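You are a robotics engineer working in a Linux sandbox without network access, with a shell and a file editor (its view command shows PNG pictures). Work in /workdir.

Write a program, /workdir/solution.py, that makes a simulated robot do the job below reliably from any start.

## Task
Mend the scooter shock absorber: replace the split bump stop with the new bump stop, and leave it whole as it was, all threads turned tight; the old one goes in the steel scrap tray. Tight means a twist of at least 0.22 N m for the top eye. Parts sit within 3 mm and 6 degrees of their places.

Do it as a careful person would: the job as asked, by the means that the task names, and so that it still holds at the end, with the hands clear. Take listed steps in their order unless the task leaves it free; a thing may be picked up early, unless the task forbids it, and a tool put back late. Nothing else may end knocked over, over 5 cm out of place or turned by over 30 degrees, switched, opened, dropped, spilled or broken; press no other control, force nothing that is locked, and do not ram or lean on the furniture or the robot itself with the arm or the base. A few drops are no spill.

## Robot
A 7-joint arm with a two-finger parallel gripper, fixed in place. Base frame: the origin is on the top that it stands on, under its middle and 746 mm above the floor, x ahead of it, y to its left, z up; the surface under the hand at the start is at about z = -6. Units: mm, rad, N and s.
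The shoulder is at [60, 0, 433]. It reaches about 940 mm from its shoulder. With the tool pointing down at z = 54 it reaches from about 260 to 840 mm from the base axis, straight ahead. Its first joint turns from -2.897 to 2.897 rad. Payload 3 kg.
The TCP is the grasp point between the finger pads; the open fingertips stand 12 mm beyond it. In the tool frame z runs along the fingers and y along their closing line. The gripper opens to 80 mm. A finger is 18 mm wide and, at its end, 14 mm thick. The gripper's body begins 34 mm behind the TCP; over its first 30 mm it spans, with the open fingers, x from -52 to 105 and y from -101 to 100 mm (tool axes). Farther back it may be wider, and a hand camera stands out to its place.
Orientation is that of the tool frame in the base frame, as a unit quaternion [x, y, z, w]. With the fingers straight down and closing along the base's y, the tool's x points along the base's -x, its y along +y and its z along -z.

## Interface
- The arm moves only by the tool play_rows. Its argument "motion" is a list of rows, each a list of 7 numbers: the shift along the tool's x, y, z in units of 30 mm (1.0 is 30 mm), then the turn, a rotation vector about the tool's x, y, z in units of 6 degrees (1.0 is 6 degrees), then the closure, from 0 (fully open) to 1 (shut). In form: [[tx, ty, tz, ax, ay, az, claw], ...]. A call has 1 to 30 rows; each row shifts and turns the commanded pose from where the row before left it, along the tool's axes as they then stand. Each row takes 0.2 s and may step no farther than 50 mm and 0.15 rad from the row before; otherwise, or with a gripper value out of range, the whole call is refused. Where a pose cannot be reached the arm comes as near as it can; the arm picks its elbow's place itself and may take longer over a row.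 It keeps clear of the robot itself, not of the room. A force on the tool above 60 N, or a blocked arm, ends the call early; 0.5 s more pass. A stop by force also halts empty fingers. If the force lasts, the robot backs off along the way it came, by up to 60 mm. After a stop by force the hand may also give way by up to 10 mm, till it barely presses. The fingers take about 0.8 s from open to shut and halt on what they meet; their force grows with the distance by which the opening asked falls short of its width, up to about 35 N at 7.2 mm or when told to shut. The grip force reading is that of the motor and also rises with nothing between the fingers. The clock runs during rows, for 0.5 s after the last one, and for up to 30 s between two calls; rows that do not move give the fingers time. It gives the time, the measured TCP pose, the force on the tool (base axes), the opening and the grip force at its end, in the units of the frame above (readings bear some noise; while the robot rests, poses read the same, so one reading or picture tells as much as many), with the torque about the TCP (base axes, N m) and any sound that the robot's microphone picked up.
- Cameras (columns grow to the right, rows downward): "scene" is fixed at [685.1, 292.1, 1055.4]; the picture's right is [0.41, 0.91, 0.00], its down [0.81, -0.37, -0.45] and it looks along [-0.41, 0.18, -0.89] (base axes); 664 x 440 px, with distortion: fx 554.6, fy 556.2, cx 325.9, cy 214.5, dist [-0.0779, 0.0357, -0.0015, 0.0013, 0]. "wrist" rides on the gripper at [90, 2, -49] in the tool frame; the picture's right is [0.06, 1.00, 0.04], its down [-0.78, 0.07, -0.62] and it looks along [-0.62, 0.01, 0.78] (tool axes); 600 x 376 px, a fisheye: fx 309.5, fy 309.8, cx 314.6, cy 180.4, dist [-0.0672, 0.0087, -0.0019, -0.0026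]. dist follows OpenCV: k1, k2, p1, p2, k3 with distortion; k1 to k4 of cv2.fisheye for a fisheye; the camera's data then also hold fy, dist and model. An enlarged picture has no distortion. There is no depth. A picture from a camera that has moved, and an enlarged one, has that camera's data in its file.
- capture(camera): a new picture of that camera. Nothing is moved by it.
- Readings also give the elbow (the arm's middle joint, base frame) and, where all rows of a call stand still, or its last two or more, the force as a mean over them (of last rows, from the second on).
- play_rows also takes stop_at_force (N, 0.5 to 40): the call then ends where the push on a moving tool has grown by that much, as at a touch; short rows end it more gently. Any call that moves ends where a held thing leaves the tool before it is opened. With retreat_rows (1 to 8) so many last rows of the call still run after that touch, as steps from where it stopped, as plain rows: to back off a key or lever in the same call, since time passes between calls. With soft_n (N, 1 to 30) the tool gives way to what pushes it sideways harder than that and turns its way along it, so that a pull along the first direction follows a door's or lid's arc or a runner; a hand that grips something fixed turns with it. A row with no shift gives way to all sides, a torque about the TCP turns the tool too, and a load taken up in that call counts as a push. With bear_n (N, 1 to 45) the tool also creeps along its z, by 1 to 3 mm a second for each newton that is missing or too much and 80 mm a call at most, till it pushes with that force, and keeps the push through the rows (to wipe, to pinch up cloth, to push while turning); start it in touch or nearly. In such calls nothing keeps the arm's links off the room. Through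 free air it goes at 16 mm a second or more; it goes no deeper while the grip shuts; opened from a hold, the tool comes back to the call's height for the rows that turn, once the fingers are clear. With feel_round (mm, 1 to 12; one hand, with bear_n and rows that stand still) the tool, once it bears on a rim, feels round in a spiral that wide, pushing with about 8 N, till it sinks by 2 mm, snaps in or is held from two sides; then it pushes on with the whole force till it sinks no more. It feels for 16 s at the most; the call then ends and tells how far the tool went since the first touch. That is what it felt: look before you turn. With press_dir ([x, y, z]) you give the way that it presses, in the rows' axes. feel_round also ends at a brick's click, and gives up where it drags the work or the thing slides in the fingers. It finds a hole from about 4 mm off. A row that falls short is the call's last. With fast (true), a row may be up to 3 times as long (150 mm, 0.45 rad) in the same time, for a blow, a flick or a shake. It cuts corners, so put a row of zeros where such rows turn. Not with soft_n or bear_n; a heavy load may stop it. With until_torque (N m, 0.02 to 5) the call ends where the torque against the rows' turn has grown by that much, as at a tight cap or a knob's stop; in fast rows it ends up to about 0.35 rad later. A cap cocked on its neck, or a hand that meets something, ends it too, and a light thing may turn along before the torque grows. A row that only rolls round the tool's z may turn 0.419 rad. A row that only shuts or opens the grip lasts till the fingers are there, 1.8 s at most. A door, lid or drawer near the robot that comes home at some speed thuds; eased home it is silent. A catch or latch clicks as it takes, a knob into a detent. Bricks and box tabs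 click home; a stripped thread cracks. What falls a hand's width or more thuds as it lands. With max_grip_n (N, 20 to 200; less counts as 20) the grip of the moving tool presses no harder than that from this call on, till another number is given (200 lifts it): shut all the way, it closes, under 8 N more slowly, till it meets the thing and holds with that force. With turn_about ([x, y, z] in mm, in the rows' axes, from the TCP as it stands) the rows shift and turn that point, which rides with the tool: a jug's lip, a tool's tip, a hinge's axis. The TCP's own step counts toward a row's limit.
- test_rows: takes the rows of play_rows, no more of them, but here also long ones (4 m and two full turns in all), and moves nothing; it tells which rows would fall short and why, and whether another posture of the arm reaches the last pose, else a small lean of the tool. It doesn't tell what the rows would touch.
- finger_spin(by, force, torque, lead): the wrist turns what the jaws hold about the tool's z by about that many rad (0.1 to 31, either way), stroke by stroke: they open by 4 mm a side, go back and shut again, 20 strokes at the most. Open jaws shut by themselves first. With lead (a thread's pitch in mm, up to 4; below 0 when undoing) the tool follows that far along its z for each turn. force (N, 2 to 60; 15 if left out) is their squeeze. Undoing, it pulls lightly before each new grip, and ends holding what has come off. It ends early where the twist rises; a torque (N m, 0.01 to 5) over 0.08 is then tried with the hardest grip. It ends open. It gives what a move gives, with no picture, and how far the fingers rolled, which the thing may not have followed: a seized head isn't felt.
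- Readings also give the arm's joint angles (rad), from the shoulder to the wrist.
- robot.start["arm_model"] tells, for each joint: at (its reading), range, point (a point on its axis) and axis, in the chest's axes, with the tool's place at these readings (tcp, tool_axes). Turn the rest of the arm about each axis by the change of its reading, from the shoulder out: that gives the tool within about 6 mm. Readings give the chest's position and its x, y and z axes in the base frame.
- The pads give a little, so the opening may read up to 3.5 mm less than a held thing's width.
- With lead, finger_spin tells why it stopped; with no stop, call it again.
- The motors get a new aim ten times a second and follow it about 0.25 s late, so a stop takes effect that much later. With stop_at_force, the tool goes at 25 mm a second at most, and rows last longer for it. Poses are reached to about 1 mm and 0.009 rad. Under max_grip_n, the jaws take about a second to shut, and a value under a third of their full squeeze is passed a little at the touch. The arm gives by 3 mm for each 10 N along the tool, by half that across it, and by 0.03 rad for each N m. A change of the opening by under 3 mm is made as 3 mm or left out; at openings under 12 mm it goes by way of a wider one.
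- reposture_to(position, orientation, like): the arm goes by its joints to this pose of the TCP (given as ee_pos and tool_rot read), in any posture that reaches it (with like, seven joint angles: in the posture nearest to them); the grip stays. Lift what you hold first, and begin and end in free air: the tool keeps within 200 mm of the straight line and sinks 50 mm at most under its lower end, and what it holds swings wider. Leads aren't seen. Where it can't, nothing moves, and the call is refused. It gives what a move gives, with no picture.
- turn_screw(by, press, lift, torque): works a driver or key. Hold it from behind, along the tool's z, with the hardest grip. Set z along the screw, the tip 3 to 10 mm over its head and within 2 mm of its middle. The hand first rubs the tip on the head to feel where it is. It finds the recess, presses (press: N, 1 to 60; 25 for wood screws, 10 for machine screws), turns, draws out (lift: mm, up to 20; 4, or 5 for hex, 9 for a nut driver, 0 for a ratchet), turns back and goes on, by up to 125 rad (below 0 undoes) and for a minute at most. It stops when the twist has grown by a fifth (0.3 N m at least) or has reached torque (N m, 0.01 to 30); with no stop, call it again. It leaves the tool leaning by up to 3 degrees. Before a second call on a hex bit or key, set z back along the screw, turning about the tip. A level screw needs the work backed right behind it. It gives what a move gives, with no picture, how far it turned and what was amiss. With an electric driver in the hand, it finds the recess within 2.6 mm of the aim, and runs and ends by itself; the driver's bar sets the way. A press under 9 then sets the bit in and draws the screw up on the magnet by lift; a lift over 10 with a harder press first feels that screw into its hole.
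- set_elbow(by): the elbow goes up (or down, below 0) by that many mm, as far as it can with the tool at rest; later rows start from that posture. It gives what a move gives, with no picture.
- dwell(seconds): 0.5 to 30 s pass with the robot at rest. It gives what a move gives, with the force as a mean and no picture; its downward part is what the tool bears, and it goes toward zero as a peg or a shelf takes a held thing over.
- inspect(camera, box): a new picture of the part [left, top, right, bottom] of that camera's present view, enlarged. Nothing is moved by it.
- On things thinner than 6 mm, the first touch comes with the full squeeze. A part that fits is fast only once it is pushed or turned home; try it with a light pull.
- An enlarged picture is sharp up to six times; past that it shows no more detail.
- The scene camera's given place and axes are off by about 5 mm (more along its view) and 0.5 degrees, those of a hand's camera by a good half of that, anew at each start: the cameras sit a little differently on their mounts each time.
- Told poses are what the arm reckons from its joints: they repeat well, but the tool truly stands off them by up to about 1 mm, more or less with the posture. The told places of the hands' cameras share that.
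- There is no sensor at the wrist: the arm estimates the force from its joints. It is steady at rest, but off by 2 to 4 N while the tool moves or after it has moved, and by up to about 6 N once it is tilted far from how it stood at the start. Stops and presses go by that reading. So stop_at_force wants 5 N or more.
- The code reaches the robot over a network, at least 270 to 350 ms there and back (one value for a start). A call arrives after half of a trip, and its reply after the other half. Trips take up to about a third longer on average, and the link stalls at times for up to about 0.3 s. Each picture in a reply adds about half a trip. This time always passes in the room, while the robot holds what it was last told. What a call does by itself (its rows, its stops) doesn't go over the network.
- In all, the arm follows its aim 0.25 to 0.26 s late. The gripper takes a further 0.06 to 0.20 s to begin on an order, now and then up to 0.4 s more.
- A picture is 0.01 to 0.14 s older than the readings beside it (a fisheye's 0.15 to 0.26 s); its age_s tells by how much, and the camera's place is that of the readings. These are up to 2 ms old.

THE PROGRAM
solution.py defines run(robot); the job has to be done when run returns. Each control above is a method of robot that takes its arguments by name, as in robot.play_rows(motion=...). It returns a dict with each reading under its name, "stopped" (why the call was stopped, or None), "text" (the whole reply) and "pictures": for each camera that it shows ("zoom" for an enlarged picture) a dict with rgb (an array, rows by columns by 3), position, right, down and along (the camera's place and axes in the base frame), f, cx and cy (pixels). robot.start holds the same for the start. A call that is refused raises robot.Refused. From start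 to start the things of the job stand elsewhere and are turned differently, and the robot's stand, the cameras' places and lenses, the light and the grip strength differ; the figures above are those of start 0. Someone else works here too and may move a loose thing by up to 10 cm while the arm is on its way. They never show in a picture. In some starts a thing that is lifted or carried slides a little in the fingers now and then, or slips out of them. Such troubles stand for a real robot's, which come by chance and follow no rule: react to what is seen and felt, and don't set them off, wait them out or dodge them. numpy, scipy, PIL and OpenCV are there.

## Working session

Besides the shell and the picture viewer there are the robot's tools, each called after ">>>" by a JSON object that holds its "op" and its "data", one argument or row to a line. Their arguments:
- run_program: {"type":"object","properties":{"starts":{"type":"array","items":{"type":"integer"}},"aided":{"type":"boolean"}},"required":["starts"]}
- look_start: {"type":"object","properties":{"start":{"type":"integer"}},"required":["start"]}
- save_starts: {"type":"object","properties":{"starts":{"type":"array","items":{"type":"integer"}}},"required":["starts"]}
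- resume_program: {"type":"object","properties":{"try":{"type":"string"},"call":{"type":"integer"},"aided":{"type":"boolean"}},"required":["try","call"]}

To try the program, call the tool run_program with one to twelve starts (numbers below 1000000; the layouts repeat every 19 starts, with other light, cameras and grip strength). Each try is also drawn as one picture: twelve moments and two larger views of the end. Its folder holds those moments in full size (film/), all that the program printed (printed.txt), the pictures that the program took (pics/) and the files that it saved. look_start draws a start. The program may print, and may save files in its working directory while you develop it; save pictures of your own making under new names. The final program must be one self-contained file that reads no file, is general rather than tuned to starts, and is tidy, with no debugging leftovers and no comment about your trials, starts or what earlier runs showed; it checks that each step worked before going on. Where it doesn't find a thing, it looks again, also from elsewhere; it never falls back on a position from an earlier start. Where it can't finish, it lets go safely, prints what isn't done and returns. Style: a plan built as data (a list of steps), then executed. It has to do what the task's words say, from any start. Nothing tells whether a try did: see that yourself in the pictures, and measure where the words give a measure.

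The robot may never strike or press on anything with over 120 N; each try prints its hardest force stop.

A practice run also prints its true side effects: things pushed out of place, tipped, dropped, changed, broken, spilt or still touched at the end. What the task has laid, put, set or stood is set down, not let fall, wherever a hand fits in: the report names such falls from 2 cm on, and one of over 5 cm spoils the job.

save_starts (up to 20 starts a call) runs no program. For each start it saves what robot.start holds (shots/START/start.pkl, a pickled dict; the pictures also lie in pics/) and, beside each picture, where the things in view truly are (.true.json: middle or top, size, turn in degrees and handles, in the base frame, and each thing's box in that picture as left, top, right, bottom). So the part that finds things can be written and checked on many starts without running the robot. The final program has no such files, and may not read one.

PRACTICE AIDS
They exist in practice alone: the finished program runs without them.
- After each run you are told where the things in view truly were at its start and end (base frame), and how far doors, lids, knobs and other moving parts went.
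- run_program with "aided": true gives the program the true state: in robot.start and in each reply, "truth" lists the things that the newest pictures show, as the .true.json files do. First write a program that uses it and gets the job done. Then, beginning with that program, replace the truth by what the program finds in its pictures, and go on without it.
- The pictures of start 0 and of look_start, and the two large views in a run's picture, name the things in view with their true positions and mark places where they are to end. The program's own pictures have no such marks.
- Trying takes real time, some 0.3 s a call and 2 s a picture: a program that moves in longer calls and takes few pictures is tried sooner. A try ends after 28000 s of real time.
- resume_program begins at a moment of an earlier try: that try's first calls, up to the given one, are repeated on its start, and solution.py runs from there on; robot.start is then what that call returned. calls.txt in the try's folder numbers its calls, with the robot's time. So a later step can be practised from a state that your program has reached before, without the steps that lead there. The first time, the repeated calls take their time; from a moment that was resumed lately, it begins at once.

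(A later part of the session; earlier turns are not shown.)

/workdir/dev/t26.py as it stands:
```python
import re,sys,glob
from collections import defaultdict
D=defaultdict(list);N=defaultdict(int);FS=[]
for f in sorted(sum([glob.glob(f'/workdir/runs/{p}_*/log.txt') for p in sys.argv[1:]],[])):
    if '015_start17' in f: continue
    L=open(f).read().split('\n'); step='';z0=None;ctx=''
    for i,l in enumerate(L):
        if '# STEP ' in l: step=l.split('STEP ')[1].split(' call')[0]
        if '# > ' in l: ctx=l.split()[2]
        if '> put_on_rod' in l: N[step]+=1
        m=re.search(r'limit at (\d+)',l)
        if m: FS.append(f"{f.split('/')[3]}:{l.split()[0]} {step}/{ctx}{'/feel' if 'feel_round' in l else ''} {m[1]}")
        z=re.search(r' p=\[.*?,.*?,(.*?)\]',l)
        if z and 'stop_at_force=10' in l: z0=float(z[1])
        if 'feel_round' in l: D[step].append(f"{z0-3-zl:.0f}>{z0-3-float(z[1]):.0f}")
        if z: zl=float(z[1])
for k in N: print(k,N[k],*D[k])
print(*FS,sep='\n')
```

```bash
cd /workdir && cat src/things.py src/bench.py; sed -n 1,140p src/vision.py
```

```text
@dataclass(frozen=True, eq=False)
class Thing:
    """A loose thing at its nominal size, with its foot at the origin."""

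    name: str
    colour: tuple
    solids: list
    height: float
    width: float = 0.0
    waist: float = 0.0          # the height at which it is gripped
    seat: float = 0.0           # the height of its foot in the absorber
    squeeze: float = 30.0
    reversible: bool = True     # alike at both ends
    other_rests: tuple = ()     # turns that lay it on its other faces
    soft: bool = False          # squashed by the grip
    slack: float = 1.0          # how roughly its shape is known
    least_support: float = 0.55     # the share of its edges that a picture must show


ON_SIDE = turn(LEFT * np.pi / 2)
ON_FACE = turn(AHEAD * np.pi / 2)
STOP_CORE = Solid(11.2, 0.0, 18.0, bore=5.45, sunk=1.1, flanks=False)

EYE = Thing("top eye", YELLOW,
            [Solid(12.4, 0.0, 14.7, sides=6), Solid(14.95, -9.1, 9.1).moved(UP * 31.7, ON_FACE),
             Solid(8.3, -10.0, 10.0, flanks=False).moved(UP * 31.7, ON_FACE)],
            47.0, width=20.0, waist=31.7, seat=157.0, squeeze=40.0, reversible=False,
            other_rests=(turn(AHEAD * 1.62), turn(LEFT * 1.5)))
PLATE = Thing("top plate", GREY, [Solid(24.0, 0.1, 8.6), Solid(5.5, 0.0, 11.2, flanks=False)],
              11.5, width=48.0, waist=4.5, seat=145.5, reversible=False,
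              other_rests=(ON_SIDE, turn(LEFT * np.pi)), least_support=0.72)
SPRING = Thing("coil spring", RED, [Solid(21.9, 0.1, 76.0, bore=16.85)],
               76.0, width=44.0, waist=62.0, seat=69.5, other_rests=(ON_SIDE,))
SLEEVE = Thing("dust sleeve", GREY, [Solid(16.0, 0.6, 67.4), Solid(13.9, 0.1, 67.9, flanks=False)],
               68.0, width=32.0, waist=56.0, seat=69.5, squeeze=20.0, other_rests=(ON_SIDE,), least_support=0.65)
RING = Thing("steel stop ring", GREY, [Solid(12.2, 0.5, 9.5), Solid(6.7, 0.0, 10.0, flanks=False)],
             10.0, width=24.0, waist=5.0, seat=123.0, other_rests=(ON_SIDE,), least_support=0.72)
OLD_STOP = Thing("split bump stop", BROWN, [STOP_CORE, Solid(12.2, 1.4, 16.6)],
                 18.0, width=24.0, waist=13.0, seat=105.0, squeeze=20.0, other_rests=(ON_SIDE,), soft=True)
NEW_STOP = Thing("new bump stop", YELLOW,
                 [STOP_CORE, Solid(12.2, 1.4, 5.0), Solid(12.2, 7.6, 10.4), Solid(12.2, 13.0, 16.6)],
                 18.0, width=24.0, waist=13.0, seat=105.0, squeeze=20.0, other_rests=(ON_SIDE,), soft=True)
TRAY = Thing("scrap tray", GREY, [block(112.0, 86.0, 0.0, 23.0, flare=1.1, flanks=False)], 23.0,
             slack=2.5, least_support=0.62)
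STACK = (OLD_STOP, RING, SLEEVE, SPRING, PLATE, EYE)
UNDER = {RING: NEW_STOP, SLEEVE: RING, SPRING: SLEEVE, PLATE: SPRING, EYE: PLATE}

ROD_TIP = 172.8
PITCH = 1.3
TIGHTENING_TORQUE = 0.45    # N m: the 0.22 asked for, plus what the arm's own friction may add to the reading
BASE_SOLIDS = [block(79.9, 70.1, 1.9, 4.5, flanks=False), block(124.1, 23.9, 1.6, 1.9, flanks=False)]
STRUT_SOLIDS = [block(125.0, 24.0, -9.0, 5.5), block(80.0, 70.0, -9.0, 6.0), block(36.0, 44.0, 0.0, 45.0),
                Solid(26.0, 45.0, 60.0), Solid(22.5, 60.0, 69.5), Solid(11.8, 69.5, 105.0)]
ROD_SOLIDS = [Solid(5.2, 105.0, ROD_TIP, sides=12)]
TRAY_WALLS = [wall for side in (-1, 1) for wall in (block(128.0, 10.0, 0.0, 24.0, at=LEFT * 45.0 * side),
                                                    block(10.0, 100.0, 0.0, 24.0, at=AHEAD * 59.0 * side))]
LEAFLET_SLOPE = 0.95
STAND = Body([block(420.0, 400.0, -20.0, 105.0)], [-50.0, 0.0, 0.0])
FOREARM_SWEEP = [Solid(175.0, -260.0, -157.0, sides=16)]    # where the forearm's end may be, in the tool's axes


@cache
def finger_solids(opening):
    return [solid for side in (-LEFT, LEFT) for solid in (
        block(18.0, 14.0, -8.0, FINGERTIP, at=side * (opening / 2 + 7.0)),
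        block(22.0, 26.0, -PALM, -8.0, at=side * (opening / 2 + 15.0)))]


def hand_solids(lens):
    """The gripper's body, its camera and the wrist, in the tool's axes."""
    return [block(34.0, 202.0, -70.0, -PALM), block(52.0, 202.0, -105.0, -70.0),
            block(28.0, 34.0, -82.0, -44.0, at=-AHEAD * 38.0),
            block(40.0, 32.0, -20.0, 20.0, at=lens + [7.0, 0.0, -10.0]),
            block(80.0, 24.0, -88.0, -68.0, at=AHEAD * 55.0),
            Solid(52.0, -170.0, -105.0, sides=8), Solid(125.0, -290.0, -170.0, sides=8)]


CELL = 4.0
YAWS = np.arange(24) * np.pi / 12
ANY_TURNS = Rotation.random(600, 0).as_matrix()


def level_grid(middle, reach):
    steps = np.arange(-reach, reach + 1.0, CELL)
    return middle + steps[:, None, None] * AHEAD + steps[:, None] * LEFT


def inside(cells):
    """How far each cell of a grid lies inside the marked ones."""
    return ndimage.distance_transform_edt(cells) * CELL


def spot_absorber(views):
    """Where the views show a blue base under a red spring under a golden eye, or None."""
    cells = level_grid(np.zeros(3), 900.0).reshape(-1, 3)
    ring = heading(YAWS[::2])
    marks = ((BLUE, ring * 30.0), (RED, np.vstack([ring * 17.0 + UP * z for z in (60.0, 85.0, 110.0)])),
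             (YELLOW, np.vstack([ring * 7.0 + UP * z for z in (170.0, 185.0)])))
    cells = cells[np.any([view.read(view.coloured(YELLOW), cells + UP * 180.0) == 1 for view in views], axis=0)]
    score = np.zeros(len(cells))
    for view in views:
        shares = [np.mean(view.read(view.coloured(colour), cells[:, None] + points) == 1, axis=1)
                  for colour, points in marks]
        score += np.cbrt(np.prod(shares, axis=0))
    return cells[score > 0.9 * score.max()].mean(axis=0) if np.any(score > 0.35) else None


def measure_absorber(pictures, base):
    """Fits the whole absorber to pictures from all round it; returns its base, its eye and the camera's mount."""
    views = as_given = [View(picture) for picture in pictures]
    eye = triangulate(views, [Body(EYE.solids, base.place(UP * EYE.seat * size), turn(UP * yaw), base.scale * size)
                              for yaw in YAWS / 2 for size in (0.92, 0.96, 1.0, 1.04, 1.08)], 16.0)
    whole = Body(BASE_SOLIDS, at_height(eye.pos, base.pos[2]), base.rot, (eye.pos[2] - base.pos[2]) / EYE.seat)
    eye, mount = Body(EYE.solids, eye.pos, eye.rot, whole.scale), np.zeros(6)
    spread = [5.0, 5.0, 15.0, 0.001, 0.001, 0.05, 0.06, 2.0, 2.0, 3.0, 0.004, 0.004, 0.004]
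    for slack in (4.0, 3.0, 2.0, 1.5, 1.0, 1.0):
        on_top = eye.moved(-whole.pos).moved(rot=whole.rot.T)
        solids = (BASE_SOLIDS + [PLATE.solids[0].moved(UP * PLATE.seat)]
                  + [solid.moved(UP * on_top.pos[2] / whole.scale, on_top.rot) for solid in EYE.solids])
        column = [Body([Solid(25.0, 45.0, 60.0), Solid(22.0, 60.0, PLATE.seat)], whole.pos, whole.rot, whole.scale)]
        whole, mount = snap(as_given, Body(solids, whole.pos, whole.rot, whole.scale), spread, slack,
                            screens=column, mount=mount)
        views = [View(picture, mount) for picture in pictures]
        eye, _ = snap(views, Body(EYE.solids, whole.place(UP * EYE.seat), eye.rot, whole.scale),
                      [0.0, 0.0, 1.0, 0.0, 0.0, 0.1], slack)
    if np.mean([support(view, whole, column) for view in views]) < 0.65:
        raise Failed("the absorber could not be measured")
    return Body(BASE_SOLIDS, whole.pos, whole.rot, whole.scale), eye, mount


class Bench:
    """What is known of the table and of the things on it."""

    def __init__(self, base, eye, views):
        self.base, self.level, self.scale = base, base.pos[2], base.scale
        self.tip = base.place(UP * ROD_TIP)
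        self.strut = Body(STRUT_SOLIDS, base.pos, base.rot, base.scale)
        self.rod = Body(ROD_SOLIDS, base.pos, base.rot, base.scale)
        self.things = {part: self.seated(part) for part in STACK} | {EYE: eye}
        self.cells = level_grid(base.pos, 560.0)
        self.free = np.any([view.read(view.bare, self.cells) == 1 for view in views], axis=0)
        bridged = inside(inside(~self.free) < 80.0) >= 80.0
        self.table = ndimage.binary_fill_holes(bridged) & (apart(self.cells, base.pos) < 510.0)
        self.leaflet = self.find_leaflet(views)

    def find_leaflet(self, views):
        """The sloping board that faces the absorber: paper with bare table before it and at its ends."""
        paper = np.any([view.read(view.pale, self.cells) == 1 for view in views], axis=0) & ~self.free
        found = []
        for yaw in np.radians(np.arange(0.0, 360.0, 2.0)):
            along, back, _ = np.moveaxis(level_grid(np.zeros(3), 300.0) @ turn(UP * yaw), -1, 0)
            along, behind = np.abs(along), (back > 0) & (back < 60)
            zones = ((paper, behind & (along < 205)), (self.free, behind & (along > 225) & (along < 270)),
                     (self.free, (back <= 0) & (back > -30) & (along < 205)))
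            face, ends, front = (cv2.filter2D(np.float32(mask), -1, zone / zone.sum(), borderType=cv2.BORDER_CONSTANT)
                                 for mask, zone in zones)
            absorber = (self.base.pos - self.cells) @ turn(UP * yaw)
            faces_it = (np.abs(absorber[..., 0]) < 180.0) & (np.abs(absorber[..., 1] + 170.0) < 110.0)
            score = face * front * np.abs(ends) ** 0.08 * faces_it
            found.append((score.max(), yaw, score.argmax()))
        score, yaw, cell = max(found)
        if score < 0.4:
            raise Failed("the leaflet was not seen")
        foot = self.cells.reshape(-1, 3)[cell]
        along, back, _ = ((self.cells[self.free] - foot) @ turn(UP * yaw)).T
        beside = along[(np.abs(back - 36.0) < 20.0) & (np.abs(np.abs(along) - 205.0) < 50.0)]
        left, right = (260.0 - np.sum(beside * side > 0) * CELL ** 2 / 40.0 for side in (-1, 1))
        board = block(left + right, 360.0, -120.0, 0.0, at=np.array([(right - left) / 2, 180.0, 0.0]))
        return Body([board], foot, turn(UP * yaw) @ turn(AHEAD * LEAFLET_SLOPE))

    def seated(self, part):
        return Body(part.solids, self.base.place(UP * part.seat), self.base.rot, self.scale)

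    def on_rod(self, body):
        return apart(body.middle, self.tip) < 15.0 and body.bottom > self.level + 50.0

    def over_seat(self, part):
        return self.things[part].pos[2] - self.seated(part).pos[2]

    def has_sunk(self, part):
        """Whether a part sits so low on the rod that the one under it must be missing."""
        return self.on_rod(self.things[part]) and self.over_seat(part) < -8.0

    def is_seated(self, part, within=3.0):
        body = self.things[part]
        return self.on_rod(body) and body.axis[2] > 0.996 and self.over_seat(part) < within and not self.has_sunk(part)

    def on_thread(self, part):
        return part is EYE and self.is_seated(EYE, within=11.0)

    def in_tray(self, part):
        spot = at_height(self.things[part].middle, self.level + 10.0)
        return TRAY in self.things and self.things[TRAY].depth(spot) > 0.0

    def summit(self):
        return max([self.tip[2]] + [body.top for body in self.things.values()])

    def obstacles(self, but=None, absorber=True):
        bodies = [Body(TRAY_WALLS, body.pos, body.rot, body.scale) if thing is TRAY else body
                  for thing, body in self.things.items() if thing is not but and (absorber or not self.on_rod(body))]
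        return bodies + [self.leaflet, STAND] + [self.strut, self.rod] * absorber

    def rests(self, thing, point):
        """The ways in which a thing can lie at a point of the table, or on something flat there."""
        flats = [self.base] + [body for other, body in self.things.items() if other is PLATE and 0 < thing.width < 30]
        ground = max([self.level] + [body.top for body in flats if body.depth(at_height(point, self.level + 3.0)) > 0])
        bodies = []
        for rest in (np.eye(3), *thing.other_rests):
            standing = abs(rest[2, 2]) > 0.9
            count = 1 if standing and thing not in (EYE, TRAY) else 24 if standing or thing.reversible else 48
            for yaw in np.arange(count) * np.pi / 24:
                body = Body(thing.solids, point, turn(UP * yaw) @ rest, 1.0 if thing is TRAY else self.scale)
                sunk = body.pos[2] if rest[2, 2] > 0.9 else body.bottom
                bodies.append(body.moved(at_height(point - body.middle, ground - sunk)))
        return bodies

    def leanings(self, part, point):
        """The ways in which a part can lean against something, or lie across something low."""
        bodies = [Body(part.solids, point, rot, self.scale) for rot in ANY_TURNS]
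        return [body.moved(at_height(point - body.middle, self.level + lift - body.bottom))
                for body, lift in zip(bodies, cycle((0.0, 0.0, 10.0)))]

    def strangers(self, view, thing, known):
        """Where a wide view shows something unknown that could be the thing, the likeliest first."""
        shown = view.coloured(thing.colour) & ~view.bare & ~ndimage.binary_dilation(view.covered(known), iterations=2)
        size = 110.0 if thing is TRAY else np.sqrt(thing.width * max(thing.width, thing.height))
        patches = view.read(shown, self.cells + UP * min(size, thing.height) / 2) == 1
        patches = ndimage.binary_fill_holes(patches & self.table)
        share = ndimage.gaussian_filter(np.float32(patches), 0.4 * size / CELL)
        peaks = (share == ndimage.maximum_filter(share, 9)) & (share > 0.25)
        return self.cells[peaks][np.argsort(-share[peaks])]

    def parking_spots(self, shoulder, spare):
        """Free spots with room for the hand and some to spare, those near the absorber and in the open first."""
        good = (inside(self.free) > 55.0) & (inside(self.table) > 75.0)
        good &= (apart(self.cells, self.tip) > 145.0 + spare) & (np.abs(apart(self.cells, shoulder) - 530.0) < 190.0)
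        spots = self.cells[good]
        for thing, body in self.things.items():
            spots = spots[apart(spots, body.middle) > {TRAY: 125.0, NEW_STOP: 125.0}.get(thing, 92.0) + spare]
        costs = apart(spots, self.tip) + sum(3.0 * np.maximum(wall.depth(spots) + 140.0, 0.0)
                                             for wall in (self.leaflet, STAND))
        spots = spots[np.argsort(costs)]
        while len(spots):
            yield spots[0]
            spots = spots[apart(spots, spots[0]) > 40.0]


BLUE = ((220, 310), (5, 60))
RED = ((-15, 52), (22, 120))
BROWN = ((15, 85), (6, 45))
YELLOW = ((62, 115), (20, 120))
GREY = ((0, 360), (0, 10))


class View:
    """A picture with its camera; `mount` corrects the camera's place and turn in its own axes."""

    def __init__(self, picture, mount=np.zeros(6)):
        axes = np.column_stack([picture["right"], picture["down"], picture["along"]])
        self.axes = Rotation.from_matrix(axes).as_matrix()
        self.position = picture["position"] + self.axes @ mount[:3]
        self.axes = self.axes @ turn(mount[3:])
        self.focal = np.array([picture["f"], picture.get("fy", picture["f"])])
        self.centre = np.array([picture["cx"], picture["cy"]])
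        self.lens, self.dist = picture.get("model"), picture.get("dist")
        self.size = np.array(picture["rgb"].shape[1::-1])
        lab = cv2.cvtColor(np.asarray(picture["rgb"], np.float32) / 255.0, cv2.COLOR_RGB2Lab)
        self.lab = cv2.GaussianBlur(lab, (0, 0), 0.8)
        greys = self.lab[(np.linalg.norm(self.lab[..., 1:], axis=2) < 17) & (self.lab[..., 0] > 30)]
        if len(greys):
            cast = np.median(greys, axis=0)
            unclipped = np.clip((100.0 - self.lab[..., :1]) / 5.0, 0.0, 1.0)
            self.lab[..., 1:] -= cast[1:] * unclipped * (self.lab[..., :1] + 16) / (cast[0] + 16)

    def coloured(self, colour):
        """The pixels whose hue and chroma lie in a colour's ranges."""
        (first, last), (least, most) = colour
        chroma, hue = cv2.cartToPolar(self.lab[..., 1].copy(), self.lab[..., 2].copy(), angleInDegrees=True)
        return ((hue - first) % 360 <= last - first) & (chroma >= least) & (chroma < most)

    @cached_property
    def bare(self):
        """The pixels of the bare table: the largest smooth grey patch, cut off at narrow necks."""
        lab = cv2.GaussianBlur(self.lab, (0, 0), 0.8)
        slope = np.linalg.norm(np.gradient(lab, axis=(0, 1)), axis=(0, 3))
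        smooth = (slope < 1.5) & (lab[..., 0] > 15) & self.coloured(GREY)
        cores, _ = ndimage.label(ndimage.binary_erosion(smooth, iterations=4, border_value=1))
        largest = cores == np.bincount(cores.ravel(), minlength=2)[1:].argmax() + 1
        return ndimage.binary_dilation(largest, iterations=6, mask=smooth)

    @property
    def pale(self):
        """The grey pixels that are about as light as the table, or lighter."""
        return self.coloured(GREY) & (self.lab[..., 0] > 0.9 * np.median(self.lab[self.bare, 0]))

    def local(self, points):
        return (points - self.position) @ self.axes

    def pixels(self, local):
        """Pixels of points given in the camera's axes."""
        flat, depth = local[..., :2], local[..., 2:]
        side = np.linalg.norm(flat, axis=-1, keepdims=True) + 1e-9
        if self.lens == "fisheye":
            angle = np.arctan2(side, depth)
            bend = np.polyval([*self.dist[::-1], 1.0], np.minimum(angle, 1.2) ** 2)
            return self.centre + self.focal * flat / side * angle * bend
        flat = flat / np.maximum(depth, 0.2 * side)
        if self.dist is not None:
            k1, k2, p1, p2, k3 = self.dist
            r2 = np.minimum((flat ** 2).sum(axis=-1, keepdims=True), 1.2)
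            skew = np.array([p2, p1])
            flat = flat * (np.polyval([k3, k2, k1, 1.0], r2) + 2 * (flat @ skew)[..., None]) + r2 * skew
        return self.centre + self.focal * flat

    def project(self, points):
        return self.pixels(self.local(points))

    def ray(self, pixel):
        """The direction in the room that a pixel shows."""
        slope = (pixel - self.centre) / self.focal
        for _ in range(12):
            angle = np.linalg.norm(slope) + 1e-9
            ray = np.r_[slope, angle / np.tan(angle) if self.lens == "fisheye" else 1.0]
            slope = slope + (pixel - self.pixels(ray)) / self.focal
        return self.axes @ unit(ray)

    def shows(self, pixels, margin=3.0):
        inside = np.all((pixels > margin) & (pixels < self.size - 1 - margin), axis=-1)
        if self.lens == "fisheye":
            inside &= np.linalg.norm(pixels - self.centre, axis=-1) < 0.97 * self.focal[0] - margin
        return inside

    def density(self, point):
        """Pixels to the millimetre at a point."""
        across = unit(np.cross(point - self.position, self.axes[:, 1]))
        return float(np.linalg.norm(self.project(point + across) - self.project(point)))

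    def read(self, image, points):
        """Values of a map of this picture at points in the room; NaN where they are out of view."""
        pixels = self.project(points)
        col, row = np.moveaxis(np.clip(np.rint(pixels), 0, self.size - 1).astype(int), -1, 0)
        values = image[row, col].astype(float)
        values[~self.shows(pixels)] = np.nan
        return values

    def covered(self, bodies):
        """The pixels that bodies take up."""
        mask = np.zeros(self.size[::-1], np.uint8)
        for body in bodies:
            for solid in body.solids:
                local = self.local(body.place(solid.points))
                local = local[local[:, 2] > 5.0]
                if len(local):
                    cv2.fillConvexPoly(mask, cv2.convexHull(np.rint(self.pixels(local)).astype(np.int32)), 1)
        return mask > 0


class Solid:
    """A convex prism or cone: its faces, and samples of the edges that a picture may show."""

    def __init__(self, radius, bottom, top, sides=48, flare=1.0, stretch=1.0, bore=None, sunk=0.0, flanks=True):
        spokes = heading((np.arange(sides) + 0.5) * 2 * np.pi / sides) * [1.0, stretch, 1.0]
        low = spokes * radius + UP * bottom
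        high = spokes * radius * flare + UP * top
        walls = unit(np.cross(np.roll(low, -1, axis=0) - low, high - low))
        rims = [(low, -UP, walls), (high, UP, walls)]
        if bore:
            rims += [(spokes * bore + UP * (bottom + sunk), -UP, -UP), (spokes * bore + UP * (top - sunk), UP, UP)]
        rounded = sides > 8
        lines = [(rim, np.roll(rim, -1, axis=0), one, other, 0.0, 1 if rounded else 40 // sides)
                 for rim, one, other in rims]
        if flanks:
            count = int(np.clip(6 * (top - bottom) / radius, 1, 16))
            lines.append((low, high, walls, np.roll(walls, 1, axis=0), float(rounded), count))
        edges = np.concatenate([
            np.stack(np.broadcast_arrays(start + (end - start) * (i + 0.5) / count, unit(end - start),
                                         one, other, smooth), axis=1)
            for start, end, one, other, smooth, count in lines for i in range(count)])
        self.points, self.tangents, self.faces = edges[:, 0], edges[:, 1], edges[:, 2:4]
        self.smooth = edges[:, 4, 0] > 0
        self.normals = np.vstack([walls, -UP, UP])
        self.offsets = np.r_[(walls * low).sum(axis=1), -bottom, top]

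    def moved(self, shift, rot=np.eye(3)):
        solid = copy(self)
```

```bash
cd /workdir && sed -n 140,250p src/vision.py; ls dev; cat dev/t58.py; cat dev/drops2.py
```

```text
        solid = copy(self)
        solid.points, solid.tangents = self.points @ rot.T + shift, self.tangents @ rot.T
        solid.faces, solid.normals = self.faces @ rot.T, self.normals @ rot.T
        solid.offsets = self.offsets + solid.normals @ shift
        return solid

    def facing(self, eye):
        front = np.einsum("nfk,nk->nf", self.faces, eye - self.points) > 0
        return np.where(self.smooth, front[:, 0] != front[:, 1], front.any(axis=1))

    def hides(self, points, eye, margin):
        """Whether the sight lines from the points to the eye pass through this solid."""
        rate = unit(eye - points) @ self.normals.T + 1e-9
        reach = (self.offsets + margin - points @ self.normals.T) / rate
        enter = np.where(rate < 0, reach, 0.0).max(axis=1)
        return enter + 0.5 < np.where(rate > 0, reach, np.inf).min(axis=1)


def block(length, breadth, bottom, top, at=np.zeros(3), **shape):
    return Solid(length / np.sqrt(2.0), bottom, top, sides=4, stretch=breadth / length, **shape).moved(at)


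class Body:
    """Solids at a place, with a turn and a size."""

    def __init__(self, solids, pos, rot=np.eye(3), scale=1.0):
        self.solids, self.pos, self.rot, self.scale = solids, np.array(pos, float), rot, scale

    @property
    def axis(self):
        return self.rot[:, 2]

    @cached_property
    def hull(self):
        return self.place(np.vstack([solid.points for solid in self.solids]))

    @property
    def middle(self):
        return (self.hull.min(axis=0) + self.hull.max(axis=0)) / 2

    @property
    def bottom(self):
        return self.hull[:, 2].min()

    @property
    def top(self):
        return self.hull[:, 2].max()

    def place(self, points):
        return self.pos + self.scale * np.asarray(points) @ self.rot.T

    def own(self, points):
        return (points - self.pos) @ np.linalg.inv(self.rot).T / self.scale

    def moved(self, shift=np.zeros(3), rot=np.eye(3), about=np.zeros(3)):
        return Body(self.solids, about + rot @ (self.pos - about) + shift, rot @ self.rot, self.scale)

    def depth(self, points):
        """About how deep points lie inside the body; negative outside."""
        own = self.own(points)
        return self.scale * np.max([(s.offsets - own @ s.normals.T).min(axis=-1) for s in self.solids], axis=0)

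    def gap(self, other):
        return -max(self.depth(other.hull).max(), other.depth(self.hull).max())

    def hides(self, points, eye, margin=1.0):
        return np.any([solid.hides(self.own(points), self.own(eye), margin) for solid in self.solids], axis=0)

    def outline(self, eye, screens=()):
        """Edge samples and their directions, in the body's own axes, that are seen from `eye`."""
        points, tangents = [], []
        for solid in self.solids:
            seen = np.flatnonzero(solid.facing(self.own(eye)))
            for other in self.solids:
                if other is not solid:
                    seen = seen[~other.hides(solid.points[seen], self.own(eye), -0.05)]
            for screen in screens:
                seen = seen[~screen.hides(self.place(solid.points[seen]), eye)]
            points.append(solid.points[seen])
            tangents.append(solid.tangents[seen])
        return np.vstack(points), np.vstack(tangents)


def drawn(view, body, screens=()):
    """A body's visible edge samples with their pixels and their normals in the picture."""
    points, tangents = body.outline(view.position, screens)
    pixels = view.project(body.place(points))
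    along = unit(view.project(body.place(points + 0.05 * tangents)) - pixels)
    return points, pixels, along[:, ::-1] * [1.0, -1.0]


def nearest_edges(view, pixels, normals, reach):
    """For each pixel, the offset of the likeliest edge along its normal and how distinct that is."""
    offsets = np.arange(-np.ceil(reach) - 2, np.ceil(reach) + 3)
    along = normals[:, ::-1] * [1.0, -1.0]
    profile = 0.0
    for aside in (-3.0, -1.5, 0.0, 1.5, 3.0):
        grid = (pixels + along * aside)[:, None] + normals[:, None] * offsets[:, None]
        profile = profile + cv2.remap(view.lab, grid.astype(np.float32), None, cv2.INTER_LINEAR,
                                      borderMode=cv2.BORDER_REPLICATE) / 5.0
    slope = np.linalg.norm(profile[:, 2:] - profile[:, :-2], axis=2) / 2.0
    before, here, after = slope[:, :-2], slope[:, 1:-1], slope[:, 2:]
    distinct = np.where((here >= before) & (here > after), here ** 2 / (here ** 2 + 1.0), 0.0)
    best = (np.arange(len(pixels)), (distinct * np.exp(-(offsets[2:-2] / reach) ** 2)).argmax(axis=1))
    fraction = (after - before)[best] / np.maximum(2 * (2 * here - before - after)[best], 1e-6)
    return offsets[2:-2][best[1]] + np.clip(fraction, -0.5, 0.5), distinct[best]


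def support(view, body, screens=(), tolerance=0.5, all_round=False):
    """The share of a body's edges that the picture shows; `all_round` asks for edges of every direction."""
    _, pixels, normals = drawn(view, body, screens)
a.png
arm_old.py
b.png
base.py
build.sh
c.png
cal.pkl
calib.py
cands.pkl
catch.py
cock.py
curve.py
d.png
data.py
drops.py
drops2.py
ed.py
end_022.png
end_040.png
hooks.py
lg.sh
logger.py
low.pk
mkresume.py
nones.py
o.png
once.py
p1.py
post.py
probe.py
proto.py
replay.py
resume.py
s63.png
sheet.py
sheet0.png
sheet1.png
sheet2.png
sheet3.png
shots.py
show.sh
solution_022.py
solution_040.py
src_014
src_015
src_016
src_021
t1.py
t10.py
t11.py
t12.py
t13.py
t14.py
t15.py
t16.py
t17.py
t18.py
t19.py
t2.py
t20.py
t21.py
t22.py
t23.py
t24.py
t25.py
t26.py
t27.py
t28.py
t29.py
t3.py
t30.py
t4.py
t40.py
t41.py
t42.py
t43.py
t44.py
t45.sh
t46.py
t47.py
t48.py
t49.py
t5.py
t50.py
t51.py
t52.py
t53.py
t54.py
t55.pk
t55.py
t56.py
t57.py
t58.py
t59.py
t6.out
t6.py
t60.py
t61.py
t62.py
t7.py
t8.py
t9.py
two.py
v.py
vision_before_c5.py
wides.pk
zs.py
"""offline: find a part in a recorded picture and list the best grips (no reach test)"""
from replay import *
def best(run,n,name,k=4):
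    a=[a for a in stream(run,'asks') if a['n']==n][0]; m,r=mech(run,n,False); th=THINGS[name]; m.astray.add(th); B=m.bench
    b=B.things[th]=m.find_on_table(th,a['extra']); print(run,name,b.middle,b.axis.round(2).tolist(),'leaflet gap',round(b.gap(B.leaflet),1))
    seen=[]
    def reaches(*poses): seen.append(poses[-1]); return len(seen)>=k
    m.arm.reaches=reaches; O=m.grips(th,b); ob=B.obstacles(th)
    try: m.choose(O,ob)
    except Failed as e: print(e)
    def tell(o): print('  ',round(o.cost),o.pos,'twist %.2f lean %.2f'%(m.arm.twist(o.pos,hand_yaw(o.rot)),lean_for(o.rot[2])),round(o.opening),o.square,'room',min((round(m.hand(o.pos,o.rot,o.opening,o.opening-16).gap(x)),i) for i,x in enumerate(ob)))
    for p,_ in seen: tell([o for o in O if o.pos is p][0])
    return O,tell,B
if __name__=='__main__':
    best('043_start4',248,'new bump stop')
    O,tell,B=best('043_start14',293,'dust sleeve'); print([t.name for t in B.things])
    for o in O:
        if o.square and abs(lean_for(o.rot[2]))<.01: tell(o)


# ---- dev: one release in mid-carry in most steps; no tightening
_D = dict(rng=None, armed=False)
_play = Arm.play
def _drop_play(self, steps, **options):
    if _D['rng'] is None:
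        _D['rng'] = np.random.default_rng(int(abs(sum(self.robot.start['ee_pos'])) * 10) + 1)
    rg = _D['rng']
    if self.holding and not options and len(steps) > 12 and sum(np.linalg.norm(s) for s, _ in steps) > 150 and _D['armed']:
        _D['armed'] = False
        ks = [k for k in range(2, min(len(steps) - 2, 27)) if np.linalg.norm(steps[k][0]) > 1]
        k = int(rg.choice(ks))
        rows = self.rows(steps[:k + 3])
        for r in rows[k:]: r[6] = 1 - min(self.width + 14, 80) / 80
        _L[0].note('DROP at row', k, 'of', len(steps))
        self.reading = self.robot.play_rows(motion=rows)
        self.aim_pos, self.aim_rot, self.holding = self.pos, self.rot, False
        raise Slipped('d')
    return _play(self, steps, **options)
Arm.play = _drop_play
def _armed(title, fn):
    def call(m, *a):
        if _D.get('title') != title:
            _D['title'], _D['armed'] = title, True
        fn(m, *a)
    return call
PLAN = [(t, _armed(t, f), *p) for t, f, *p in PLAN[:-2] + [('fit the top eye', _step('fit the top eye', Mechanic.fit), EYE)]]
_print = print
def print(*a, **k):
    if not (a and str(a[0]).endswith(': d')): _print(*a, **k)
_said = set()
def print(*a, **k):
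    if k or not (str(a[0]).endswith(': d') or a in _said): _print(*a if k or a[0] != 'Not done:' else ['NOT DONE'], **k)
    if not k: _said.add(a)
```

```bash
cd /workdir && python3 dev/t26.py 045 | tail -20; cat dev/hooks.py | head -80
```

```text
fit the coil spring 14 59>105
fit the top plate 15
fit the top eye 11 3>10
045_start17:429 fit the new bump stop/put_on_rod/feel 71
045_start5:647 fit the top eye/put_on_rod 60
045_start8:706 fit the top eye/take 71
045_start8:# fit the top eye/take 71
045_start8:# fit the top eye/take 71
045_start8:714 fit the top eye/take 70
045_start8:# fit the top eye/take 70
045_start8:# fit the top eye/take 70
045_start8:721 fit the top eye/take 82
045_start8:# fit the top eye/take 82
045_start8:# fit the top eye/take 82
045_start8:728 fit the top eye/take 87
045_start8:# fit the top eye/take 87
045_start8:# fit the top eye/take 87
045_start8:736 fit the top eye/take 73
045_start8:# fit the top eye/take 73
045_start8:# fit the top eye/take 73


# ---- dev hooks
import traceback as _tb
_TN = {'scrap tray': 'steel scrap tray'}
_L = [None]; _stat = {}
def _f(a, n=1): return str(np.round(np.asarray(a, float), n).tolist()).replace(', ', ',')
_recognise = recognise
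def recognise(view, thing, guesses, radius, spread, screens, *a):
    b = _recognise(view, thing, guesses, radius, spread, screens, *a); slack = thing.slack; colour = thing.colour
    _stat['sup'] = None if b is None else (round(support(view, b, screens, 0.5 * slack), 2), round(float(tint(view, b, colour, screens)), 2))
    return b
def _tell(tag, thing, b):
    t = _L[0].fresh.get(_TN.get(thing.name, thing.name))
    ts = 'unseen' if t is None else f"true {_f(t['centre'],0)} yaw {t['yaw']:.0f} tilt {t['tilt']}".replace('.0', '')
    if b is None: _L[0].note(tag, thing.name, 'NONE', ts); return
    c = b.place(UP * thing.height / 2)
    _L[0].note(tag, thing.name, 'err', _f(c - t['centre']) if t else _f(c), f"yaw {np.degrees(bearing(b.rot[:, 0])):.1f} tilt {np.degrees(np.arccos(np.clip(b.axis[2], -1, 1))):.1f}", _stat.get('sup'), ts)
    _pickle.dump(dict(n=_L[0].n, tag=tag, thing=thing.name, pos=b.pos, rot=b.rot, scale=b.scale), open('fits.pk', 'ab'))
def _wrap(name, after=None, before=None):
    fn = getattr(Mechanic, name)
    def call(self, *a, **k):
        if before: before(self, *a, **k)
        try: r = fn(self, *a, **k)
        except Failed as e:
            if not getattr(e, 'told', 0): _L[0].note('FAILED in', name, e); e.told = 1
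            raise
        if after: after(self, r, *a, **k)
        return r
    setattr(Mechanic, name, call)
def _asked(m, tag, thing, extra):
    _pickle.dump(dict(n=_L[0].n + 1, tag=tag, thing=thing.name, extra=extra), open('asks.pk', 'ab'))
_wrap('find_on_table', lambda m, r, th, p: _tell('TABLE', th, r), lambda m, th, p: _asked(m, 'TABLE', th, p))
_wrap('find_on_rod', lambda m, r, th, u: _tell('ROD' + ('' if r is None else _f(r.pos - m.bench.seated(th).pos)), th, r), lambda m, th, u: _asked(m, 'ROD', th, u))
def _h0(m): _stat['held'] = m.held; _asked(m, 'HAND', m.part, (m.held.pos, m.held.rot))
_wrap('find_in_hand', lambda m, r: _tell('HAND' + _f(m.held.pos - _stat['held'].pos) + _f(np.degrees(lean_for(m.held.axis) - lean_for(_stat['held'].axis))), m.part, m.held.moved(m.arm.pos, m.arm.rot)), _h0)
_wrap('choose', lambda m, r, o, ob: _L[0].note('CHOSE', _f(r.pos), 'twist', _f(m.arm.twist(r.pos, hand_yaw(r.rot)), 2), 'lean', _f(lean_for(r.rot[2]), 2), 'open', round(r.opening), 'room', round(min(m.hand(*r[1:4]).gap(b) for b in ob)), '' if r.square else 'ASKEW'))
for _n in ('take', 'lift', 'park', 'put_on_rod', 'unscrew', 'screw_home', 'take_stock', 'recover', 'let_go'):
    _wrap(_n, None, lambda m, *a, _n=_n, **k: _L[0].note('>', _n, *[getattr(x, 'name', x) for x in a]))
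_wrap('screw_home', lambda m, r: _L[0].note('BORNE', m.arm.torque, 'yaw', round(np.degrees(hand_yaw(m.arm.rot)), 1)))
def _plain(b): return (b.pos, b.rot, b.scale)
def _step(title, fn):
    def call(m, *a):
        _L[0].note('STEP', title, 'call', _L[0].n, 'free_run', m.free_run)
        if m.bench:
            B = m.bench
            _pickle.dump(dict(title=title, mount=m.mount, base=_plain(B.base), leaflet=_plain(B.leaflet), free=np.packbits(B.free), table=np.packbits(B.table), things={t.name: _plain(b) for t, b in B.things.items()}, free_run=m.free_run, aim=(m.arm.aim_pos, m.arm.aim_rot, m.arm.opening)), open(f'state{_L[0].n:03d}.pk', 'wb'))
        try: fn(m, *a)
        except Failed as e:
            _L[0].note('STEPFAIL', title, e); raise
        if fn.__name__ == 'survey':
            T = _L[0].truth; B = m.bench
            _L[0].note('SURVEY tip', _f(B.tip), 'level', _f(B.level), 'scale', _f(B.scale, 4), 'yaw', _f(np.degrees(bearing(B.base.rot[:, 0]))), 'tilt', _f(B.base.axis[:2], 4), 'mount', _f(m.mount, 3))
            if 'top plate' in T:
                tb = T['new bump stop']['foot_top_z'][0]; p = T['top plate']
                _L[0].note('SURVEY err xy', _f((B.tip - p['centre'])[:2]), 'level', _f(B.level - tb), 'plate', _f(B.seated(PLATE).place(UP * 5.75)[2] - np.mean(p['foot_top_z'])), 'yaw', p['yaw'], 'leaflet', _f(B.leaflet.own(np.array(T['leaflet']['centre'])), 0), round(np.degrees(bearing(B.leaflet.rot[:, 0]))) - T['leaflet']['yaw'])
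    return call
PLAN = [(t, _step(t, f), *p) for t, f, *p in PLAN]
_run = run
def run(robot):
    _L[0] = Logged(robot)
    _pickle.dump({k: v for k, v in robot.start.items()}, open('start.pk', 'wb'))
    try: _run(_L[0])
    except Exception:
        _L[0].note('CRASH', _tb.format_exc()); print(_tb.format_exc()[-700:])
```

```bash
cd /workdir && grep -n "^ *70[0-9] \|^ *71[0-5] \|CHOSE" runs/045_start8/log.txt | tail -32 | grep -v " pic " | cut -c1-190; echo; sed -n '/^ *64[0-9] /p' runs/045_start5/log.txt | grep -v " pic " | cut -c1-220; echo; sed -n '/^ *42[4-9] /p' runs/045_start17/log.txt | grep -v " pic " | cut -c1-220; cat dev/replay.py
```

```text
955:   # CHOSE [299.4,268.9,17.9] twist 2.02 lean -0.4 open 60 room 24 
960:   # CHOSE [299.9,268.8,17.7] twist 2.02 lean -0.4 open 60 room 24 
973:   # CHOSE [262.1,387.4,117.5] twist -0.0 lean 1.16 open 55 room 47 
995:   # CHOSE [344.6,376.2,13.1] twist 1.67 lean -0.2 open 65 room 7 ASKEW
1000:   # CHOSE [343.8,376.9,13.8] twist 1.82 lean -0.2 open 64 room 10 
1059:   # CHOSE [331.7,306.0,19.0] twist -1.14 lean -0.2 open 64 room 10 
1064:   # CHOSE [331.1,305.2,18.5] twist -1.14 lean -0.2 open 64 room 10 
1076:   # CHOSE [262.3,387.8,134.6] twist -0.0 lean 1.37 open 60 room 41 
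1087:700 [5] t=1308 p=[261.9,387.7,167.2] y=-117.4 tl=78.9 F=[-5.2,0.7,-1.1] Tz=0.97 w=59.5 g=0 
1088:701 [24] t=1314 p=[263.7,387.1,199.7] y=-117.5 tl=0.3 F=[-2.5,0.4,0.5] Tz=-0.04 w=59.5 g=0 
1092:703 [1] t=1316 p=[263.6,387.1,199.8] y=-117.5 tl=0.3 F=[-2.6,0.5,0.4] Tz=-0.03 w=59.5 g=0 
1096:705 test_rows [14] every row is in reach
1097:   # CHOSE [320.3,386.0,18.8] twist -0.07 lean 0.8 open 48 room 1 
1098:706 [18] t=1321 p=[319.1,381.7,146.7] y=-128.4 tl=46.0 F=[-3.5,1.2,2.7] Tz=0.41 w=47.6 g=0 stopped in row 16: the force on the tool passed its limit at 71 N (the readings are from after
1102:707 [1] t=1322 p=[319.0,381.8,147.0] y=-128.2 tl=45.8 F=[-4.5,0.6,1.5] Tz=0.43 w=47.6 g=0 
1103:708 [16] t=1326 p=[317.0,383.3,399.1] y=-128.3 tl=45.7 F=[-4.6,2.6,-1.3] Tz=0.46 w=47.6 g=0 
1104:709 reposture_toposition=[319.1,381.7,400.0] like=[0.632,0.176,0.424,2.601,-0.194,0.389,0.353] orientation=[-0.4681444345738596,0.8836519611122476,0.0,0.0] t=1328 p=[318.9,381.2,400.2] 
1106:710 [8] t=1331 p=[261.8,387.5,199.6] y=-117.5 tl=0.2 F=[-1.1,-0.8,0.8] Tz=-0.12 w=47.6 g=0 
1110:712 test_rows [25] every row is in reach
1111:   # CHOSE [320.3,386.0,18.6] twist 3.07 lean -0.4 open 48 room 1 
1112:713 [30] t=1339 p=[314.7,378.4,167.2] y=52.0 tl=23.0 F=[-3.6,1.0,1.6] Tz=0.27 w=47.6 g=0 
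1113:714 [4] t=1340 p=[315.8,379.0,153.1] y=51.9 tl=23.0 F=[-3.1,0.8,5.7] Tz=0.06 w=47.5 g=0 stopped in row 2: the force on the tool passed its limit at 70 N (the readings are from after the
1117:715 [1] t=1341 p=[315.8,379.1,153.1] y=51.9 tl=23.0 F=[-3.2,0.8,5.6] Tz=0.06 w=47.5 g=0 
1126:   # CHOSE [320.3,386.0,17.9] twist -0.07 lean 0.25 open 48 room 1 
1140:   # CHOSE [320.3,386.0,18.8] twist -0.07 lean 0.8 open 48 room 1 
1154:   # CHOSE [320.3,386.0,18.6] twist 3.07 lean -0.4 open 48 room 1 
1169:   # CHOSE [315.0,379.0,14.1] twist 1.23 lean -0.4 open 52 room 0 ASKEW
1174:   # CHOSE [315.4,378.1,14.1] twist 1.23 lean -0.4 open 52 room 0 ASKEW
1185:   # CHOSE [358.8,223.2,21.2] twist 0.14 lean -0.4 open 65 room 40 ASKEW

640 test_rows [3] every row is in reach
641 [7] t=1126 p=[303.2,275.6,214.2] y=-131.6 tl=0.1 F=[0.9,-0.5,0.7] Tz=-0.01 w=19.8 g=43 
643 [6] t=1128 p=[303.4,275.8,212.2] y=-131.6 tl=0.1 F=[0.6,-0.5,0.8] Tz=0.11 w=19.8 g=43 
644 [3] stop_at_force=10 t=1130 p=[303.1,275.9,205.5] y=-131.6 tl=0.1 F=[0.8,-0.6,-0.1] Tz=0.08 w=19.8 g=43 
645 [3] stop_at_force=10 t=1131 p=[302.7,275.9,199.9] y=-131.6 tl=0.1 F=[0.7,0.0,-0.1] Tz=0.02 w=19.8 g=43 
646 [2] stop_at_force=10 t=1132 p=[302.7,275.9,195.6] y=-131.1 tl=0.1 F=[0.0,-0.3,0.3] Tz=0.06 w=19.8 g=43 
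647 [23] stop_at_force=8 t=1136 p=[303.2,275.9,181.3] y=-131.1 tl=0.0 F=[8.1,3.8,-18.6] Tz=0.05 w=19.8 g=43 stopped in row 16: the force on the tool passed its limit at 60 N (the readings are from after the stop); the co
648 [1] t=1139 p=[303.3,275.9,181.3] y=-131.2 tl=0.1 F=[-1.1,0.2,-0.8] Tz=-0.18 w=35.6 g=0 
649 [5] t=1141 p=[303.0,275.9,221.4] y=-131.2 tl=0.1 F=[-0.7,-0.2,-1.6] Tz=-0.27 w=35.6 g=0 

424 [3] stop_at_force=10 t=701 p=[361.3,333.3,212.2] y=-132.4 tl=0.2 F=[0.1,0.5,0.7] Tz=0.26 w=22.5 g=16 
425 [3] stop_at_force=10 t=702 p=[361.0,332.7,205.7] y=-131.8 tl=0.6 F=[0.9,-0.1,1.8] Tz=0.18 w=22.5 g=15 
426 [3] stop_at_force=10 t=703 p=[360.5,333.5,200.2] y=-132.4 tl=0.9 F=[1.0,0.1,0.3] Tz=0.22 w=22.5 g=16 
427 [21] stop_at_force=15 t=706 p=[360.3,333.9,180.1] y=-132.4 tl=0.9 F=[0.9,1.1,0.6] Tz=0.16 w=23.8 g=24 stopped in row 10: touch
428 [14] stop_at_force=15 t=708 p=[360.6,333.9,179.6] y=-132.4 tl=0.9 F=[1.1,0.4,0.8] Tz=0.09 w=23.8 g=24 stopped in row 3: touch
429 [3] bear_n=8 feel_round=3 press_dir=[0.012095097549312058,0.0024380174365843084,0.999923879445955] t=712 p=[360.9,332.7,138.7] y=-132.4 tl=0.9 F=[-0.3,0.4,0.8] Tz=0.11 w=23.8 g=24 the tool went since the first touch:
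from data import *
g=lib(*ALL); globals().update({k:v for k,v in g.items() if k[0]!='_' and k!='run'})
np.set_printoptions(precision=1,suppress=True,linewidth=200)
THINGS={t.name:t for t in (*STACK,NEW_STOP,TRAY)}; TN={'scrap tray':'steel scrap tray'}
LEAFLET_SOLIDS=[block(440.,360.,-120.,0.,at=LEFT*180.)]
class Rb: pass
_c={}
def mech(run,n,resurvey=True):
    rb=Rb(); rb.start=pickle.load(open(f'/workdir/runs/{run}/start.pk','rb')); m=Mechanic(rb)
    fs=sorted(glob.glob(f'/workdir/runs/{run}/state*.pk'),key=lambda f:int(re.findall(r'\d+',f)[-1])); fs=[f for f in fs if int(re.findall(r'\d+',f)[-1])<=n] or fs[:1]
    st=pickle.load(open(fs[-1],'rb'))
    if resurvey and run not in _c:
        rs=[rec(run,k) for k in pics(run)[3:9]]
        base,eye,mount=measure_absorber([r['pic'] for r in rs],Body(BASE_SOLIDS,*st['base']))
        z=[float(re.search(r'p=\[.*?,.*?,(.*?)\]',l)[1]) for l in open(f'/workdir/runs/{run}/log.txt') if 'touch' in l and 'p=' in l][0]
        e=UP*(z-FINGERTIP-eye.place(UP*EYE.height)[2]); mount[:3]+=e@View(rs[0]['pic']).axes; _c[run]=(base.moved(e),mount)
    base,m.mount=_c[run] if resurvey else (Body(BASE_SOLIDS,*st['base']),st['mount'])
    B=m.bench=Bench.__new__(Bench); B.base,B.level,B.scale=base,base.pos[2],base.scale; B.tip=base.place(UP*ROD_TIP)
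    B.strut=Body(STRUT_SOLIDS,base.pos,base.rot,base.scale); B.rod=Body(ROD_SOLIDS,base.pos,base.rot,base.scale)
    B.things={THINGS[k]:Body(THINGS[k].solids,*v) for k,v in st['things'].items()}; B.cells=level_grid(base.pos,560.); sh=B.cells.shape[:2]
    B.free,B.table=(np.unpackbits(st[k])[:sh[0]*sh[1]].reshape(sh)>0 for k in('free','table')); B.leaflet=Body(LEAFLET_SOLIDS,*st['leaflet'])
    r=rec(run,n); m.arm.reading=dict(ee_pos=r['pos'],tool_rot=r['quat'],width=r['width']); m.arm.aim_pos,m.arm.aim_rot=m.arm.pos,m.arm.rot; m.enlarge=lambda *a:r['pic']
    return m,r
def ask(run,a):
    m,r=mech(run,a['n']); th=THINGS[a['thing']]; exp=None
    if a['tag']=='TABLE': b=m.find_on_table(th,a['extra'])
    elif a['tag']=='ROD': b=m.find_on_rod(th,bool(a['extra']))
    else:
        m.part,m.held=th,Body(th.solids,*a['extra'],m.bench.scale); exp=m.held.moved(m.arm.pos,m.arm.rot)
        h0=m.held; m.find_in_hand(); b=None if m.held is h0 else m.held.moved(m.arm.pos,m.arm.rot)
    t=r['T'].get(TN.get(th.name,th.name)); o=dict(run=run,n=a['n'],tag=a['tag'],thing=th.name,b=b,t=t,m=m,r=r,exp=exp,err=None,dt=None)
    if b is not None and t:
        o['err']=(b.place(UP*th.height/2)-t['centre'])@hand_rot(hand_yaw(m.arm.rot)); tl=np.degrees(np.arccos(np.clip(b.axis[2],-1,1)))
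        o['dt']=min(abs(tl-t['tilt']),abs(180-tl-t['tilt']) if th.reversible else 999)
    return o
def draw(o):
    v=View(o['r']['pic'],o['m'].mount); im=o['r']['pic']['rgb'].copy(); scr=[o['m'].fingers()]
    if o['exp'] is not None: im=overlay(g,im,v,[o['exp']],scr,(0,0,255)); im=overlay(g,im,v,scr,(),(255,0,255))
    if o['b'] is not None: im=overlay(g,im,v,[o['b']],scr)
    cv2.putText(im,f"{o['run']} {o['n']} {o['thing']}",(5,22),0,.75,(255,0,0),2); return im
```

```bash
cd /workdir && grep -n "FAILED\|STEP \|DROP" runs/045_start4/log.txt | cut -c1-150 | tail -22; W=230 ; n=$(grep -n "can't take\|blocked" runs/045_start4/log.txt | head -1 | cut -d: -f1); sed -n "$((n-12)),$((n+10))p" runs/045_start4/log.txt | grep -v " pic " | cut -c1-330
```

```text
214:   # FAILED in park d
220:   # STEP take off the coil spring call 157 free_run 21.43476913453644
250:   # STEP take off the dust sleeve call 174 free_run 21.43476913453644
268:   # DROP at row 9 of 32
270:   # FAILED in park d
276:   # STEP take off the dust sleeve call 189 free_run 21.43476913453644
302:   # STEP take off the stop ring call 204 free_run 21.43476913453644
320:   # DROP at row 13 of 32
322:   # FAILED in park d
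328:   # STEP take off the stop ring call 219 free_run 21.43476913453644
356:   # STEP put the split bump stop in the scrap tray call 235 free_run 21.43476913453644
373:   # DROP at row 19 of 37
380:   # STEP put the split bump stop in the scrap tray call 250 free_run 21.43476913453644
430:   # FAILED in take_stock the split bump stop was not found
436:   # STEP put the split bump stop in the scrap tray call 285 free_run 21.43476913453644
698:   # FAILED in take the split bump stop does not stay where it is
704:   # STEP put the split bump stop in the scrap tray call 443 free_run 21.43476913453644
801:   # FAILED in take the jaws missed the split bump stop
807:   # STEP put the split bump stop in the scrap tray call 505 free_run 21.43476913453644
959:   # FAILED in take the split bump stop does not stay where it is
965:   # STEP put the split bump stop in the scrap tray call 598 free_run 21.43476913453644
1038:   # FAILED in take_stock the hand does not get up into free air
   # TABLE split bump stop err [277.3,-229.6,4.7] yaw -24.3 tilt 129.4 (0.77, 0.97) unseen
636 test_rows [18] would fall short: row 4 (row 4: joint 4 at its end (1 is at the shoulder); short by 8.0 mm and 0.0 rad; another posture of the arm reaches the last pose)
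637 test_rows [19] would fall short: row 4 (row 4: joint 4 at its end (1 is at the shoulder); short by 8.0 mm and 0.0 rad; another posture of the arm reaches the last pose)
638 test_rows [18] would fall short: row 4 (row 4: joint 4 at its end (1 is at the shoulder); short by 8.0 mm and 0.0 rad; another posture of the arm reaches the last pose)
639 test_rows [19] would fall short: row 4 (row 4: joint 4 at its end (1 is at the shoulder); short by 8.0 mm and 0.0 rad; another posture of the arm reaches the last pose)
640 test_rows [4] every row is in reach
   # CHOSE [279.4,-232.0,7.3] twist -0.05 lean -0.2 open 45 room 18 
641 [6] t=1056 p=[277.5,-229.4,84.0] y=130.8 tl=11.4 F=[-2.3,0.0,-0.9] Tz=0.13 w=44.8 g=0 
   # TABLE split bump stop NONE unseen
   # > take_stock split bump stop
643 [19] t=1059 p=[277.5,-229.5,180.6] y=130.5 tl=8.1 F=[0.8,3.3,-4.0] Tz=-0.18 w=44.8 g=0 out of reach,approached as far as the arm can: row 6 (row 6: the arm can't take that pose from this posture; short by 9.0 mm and 0.0 rad)
644 [14] t=1061 p=[277.6,-229.5,180.9] y=130.5 tl=8.1 F=[1.0,3.2,-3.5] Tz=-0.16 w=44.8 g=0 stopped in row 1: the arm was blocked (arm near the robot's body); the commanded pose is now the measured one
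   # FAILED in take_stock the hand does not get up into free air
   # STEPFAIL put the split bump stop in the scrap tray the hand does not get up into free air
   # > recover
645 [1] t=1062 p=[277.6,-229.5,180.9] y=130.5 tl=8.1 F=[1.0,3.2,-3.5] Tz=-0.16 w=44.8 g=0 
646 [14] t=1065 p=[277.7,-229.5,181.0] y=130.5 tl=8.1 F=[1.1,3.2,-3.4] Tz=-0.14 w=44.8 g=0 stopped in row 1: the arm was blocked (arm near the robot's body); the commanded pose is now the measured one
```

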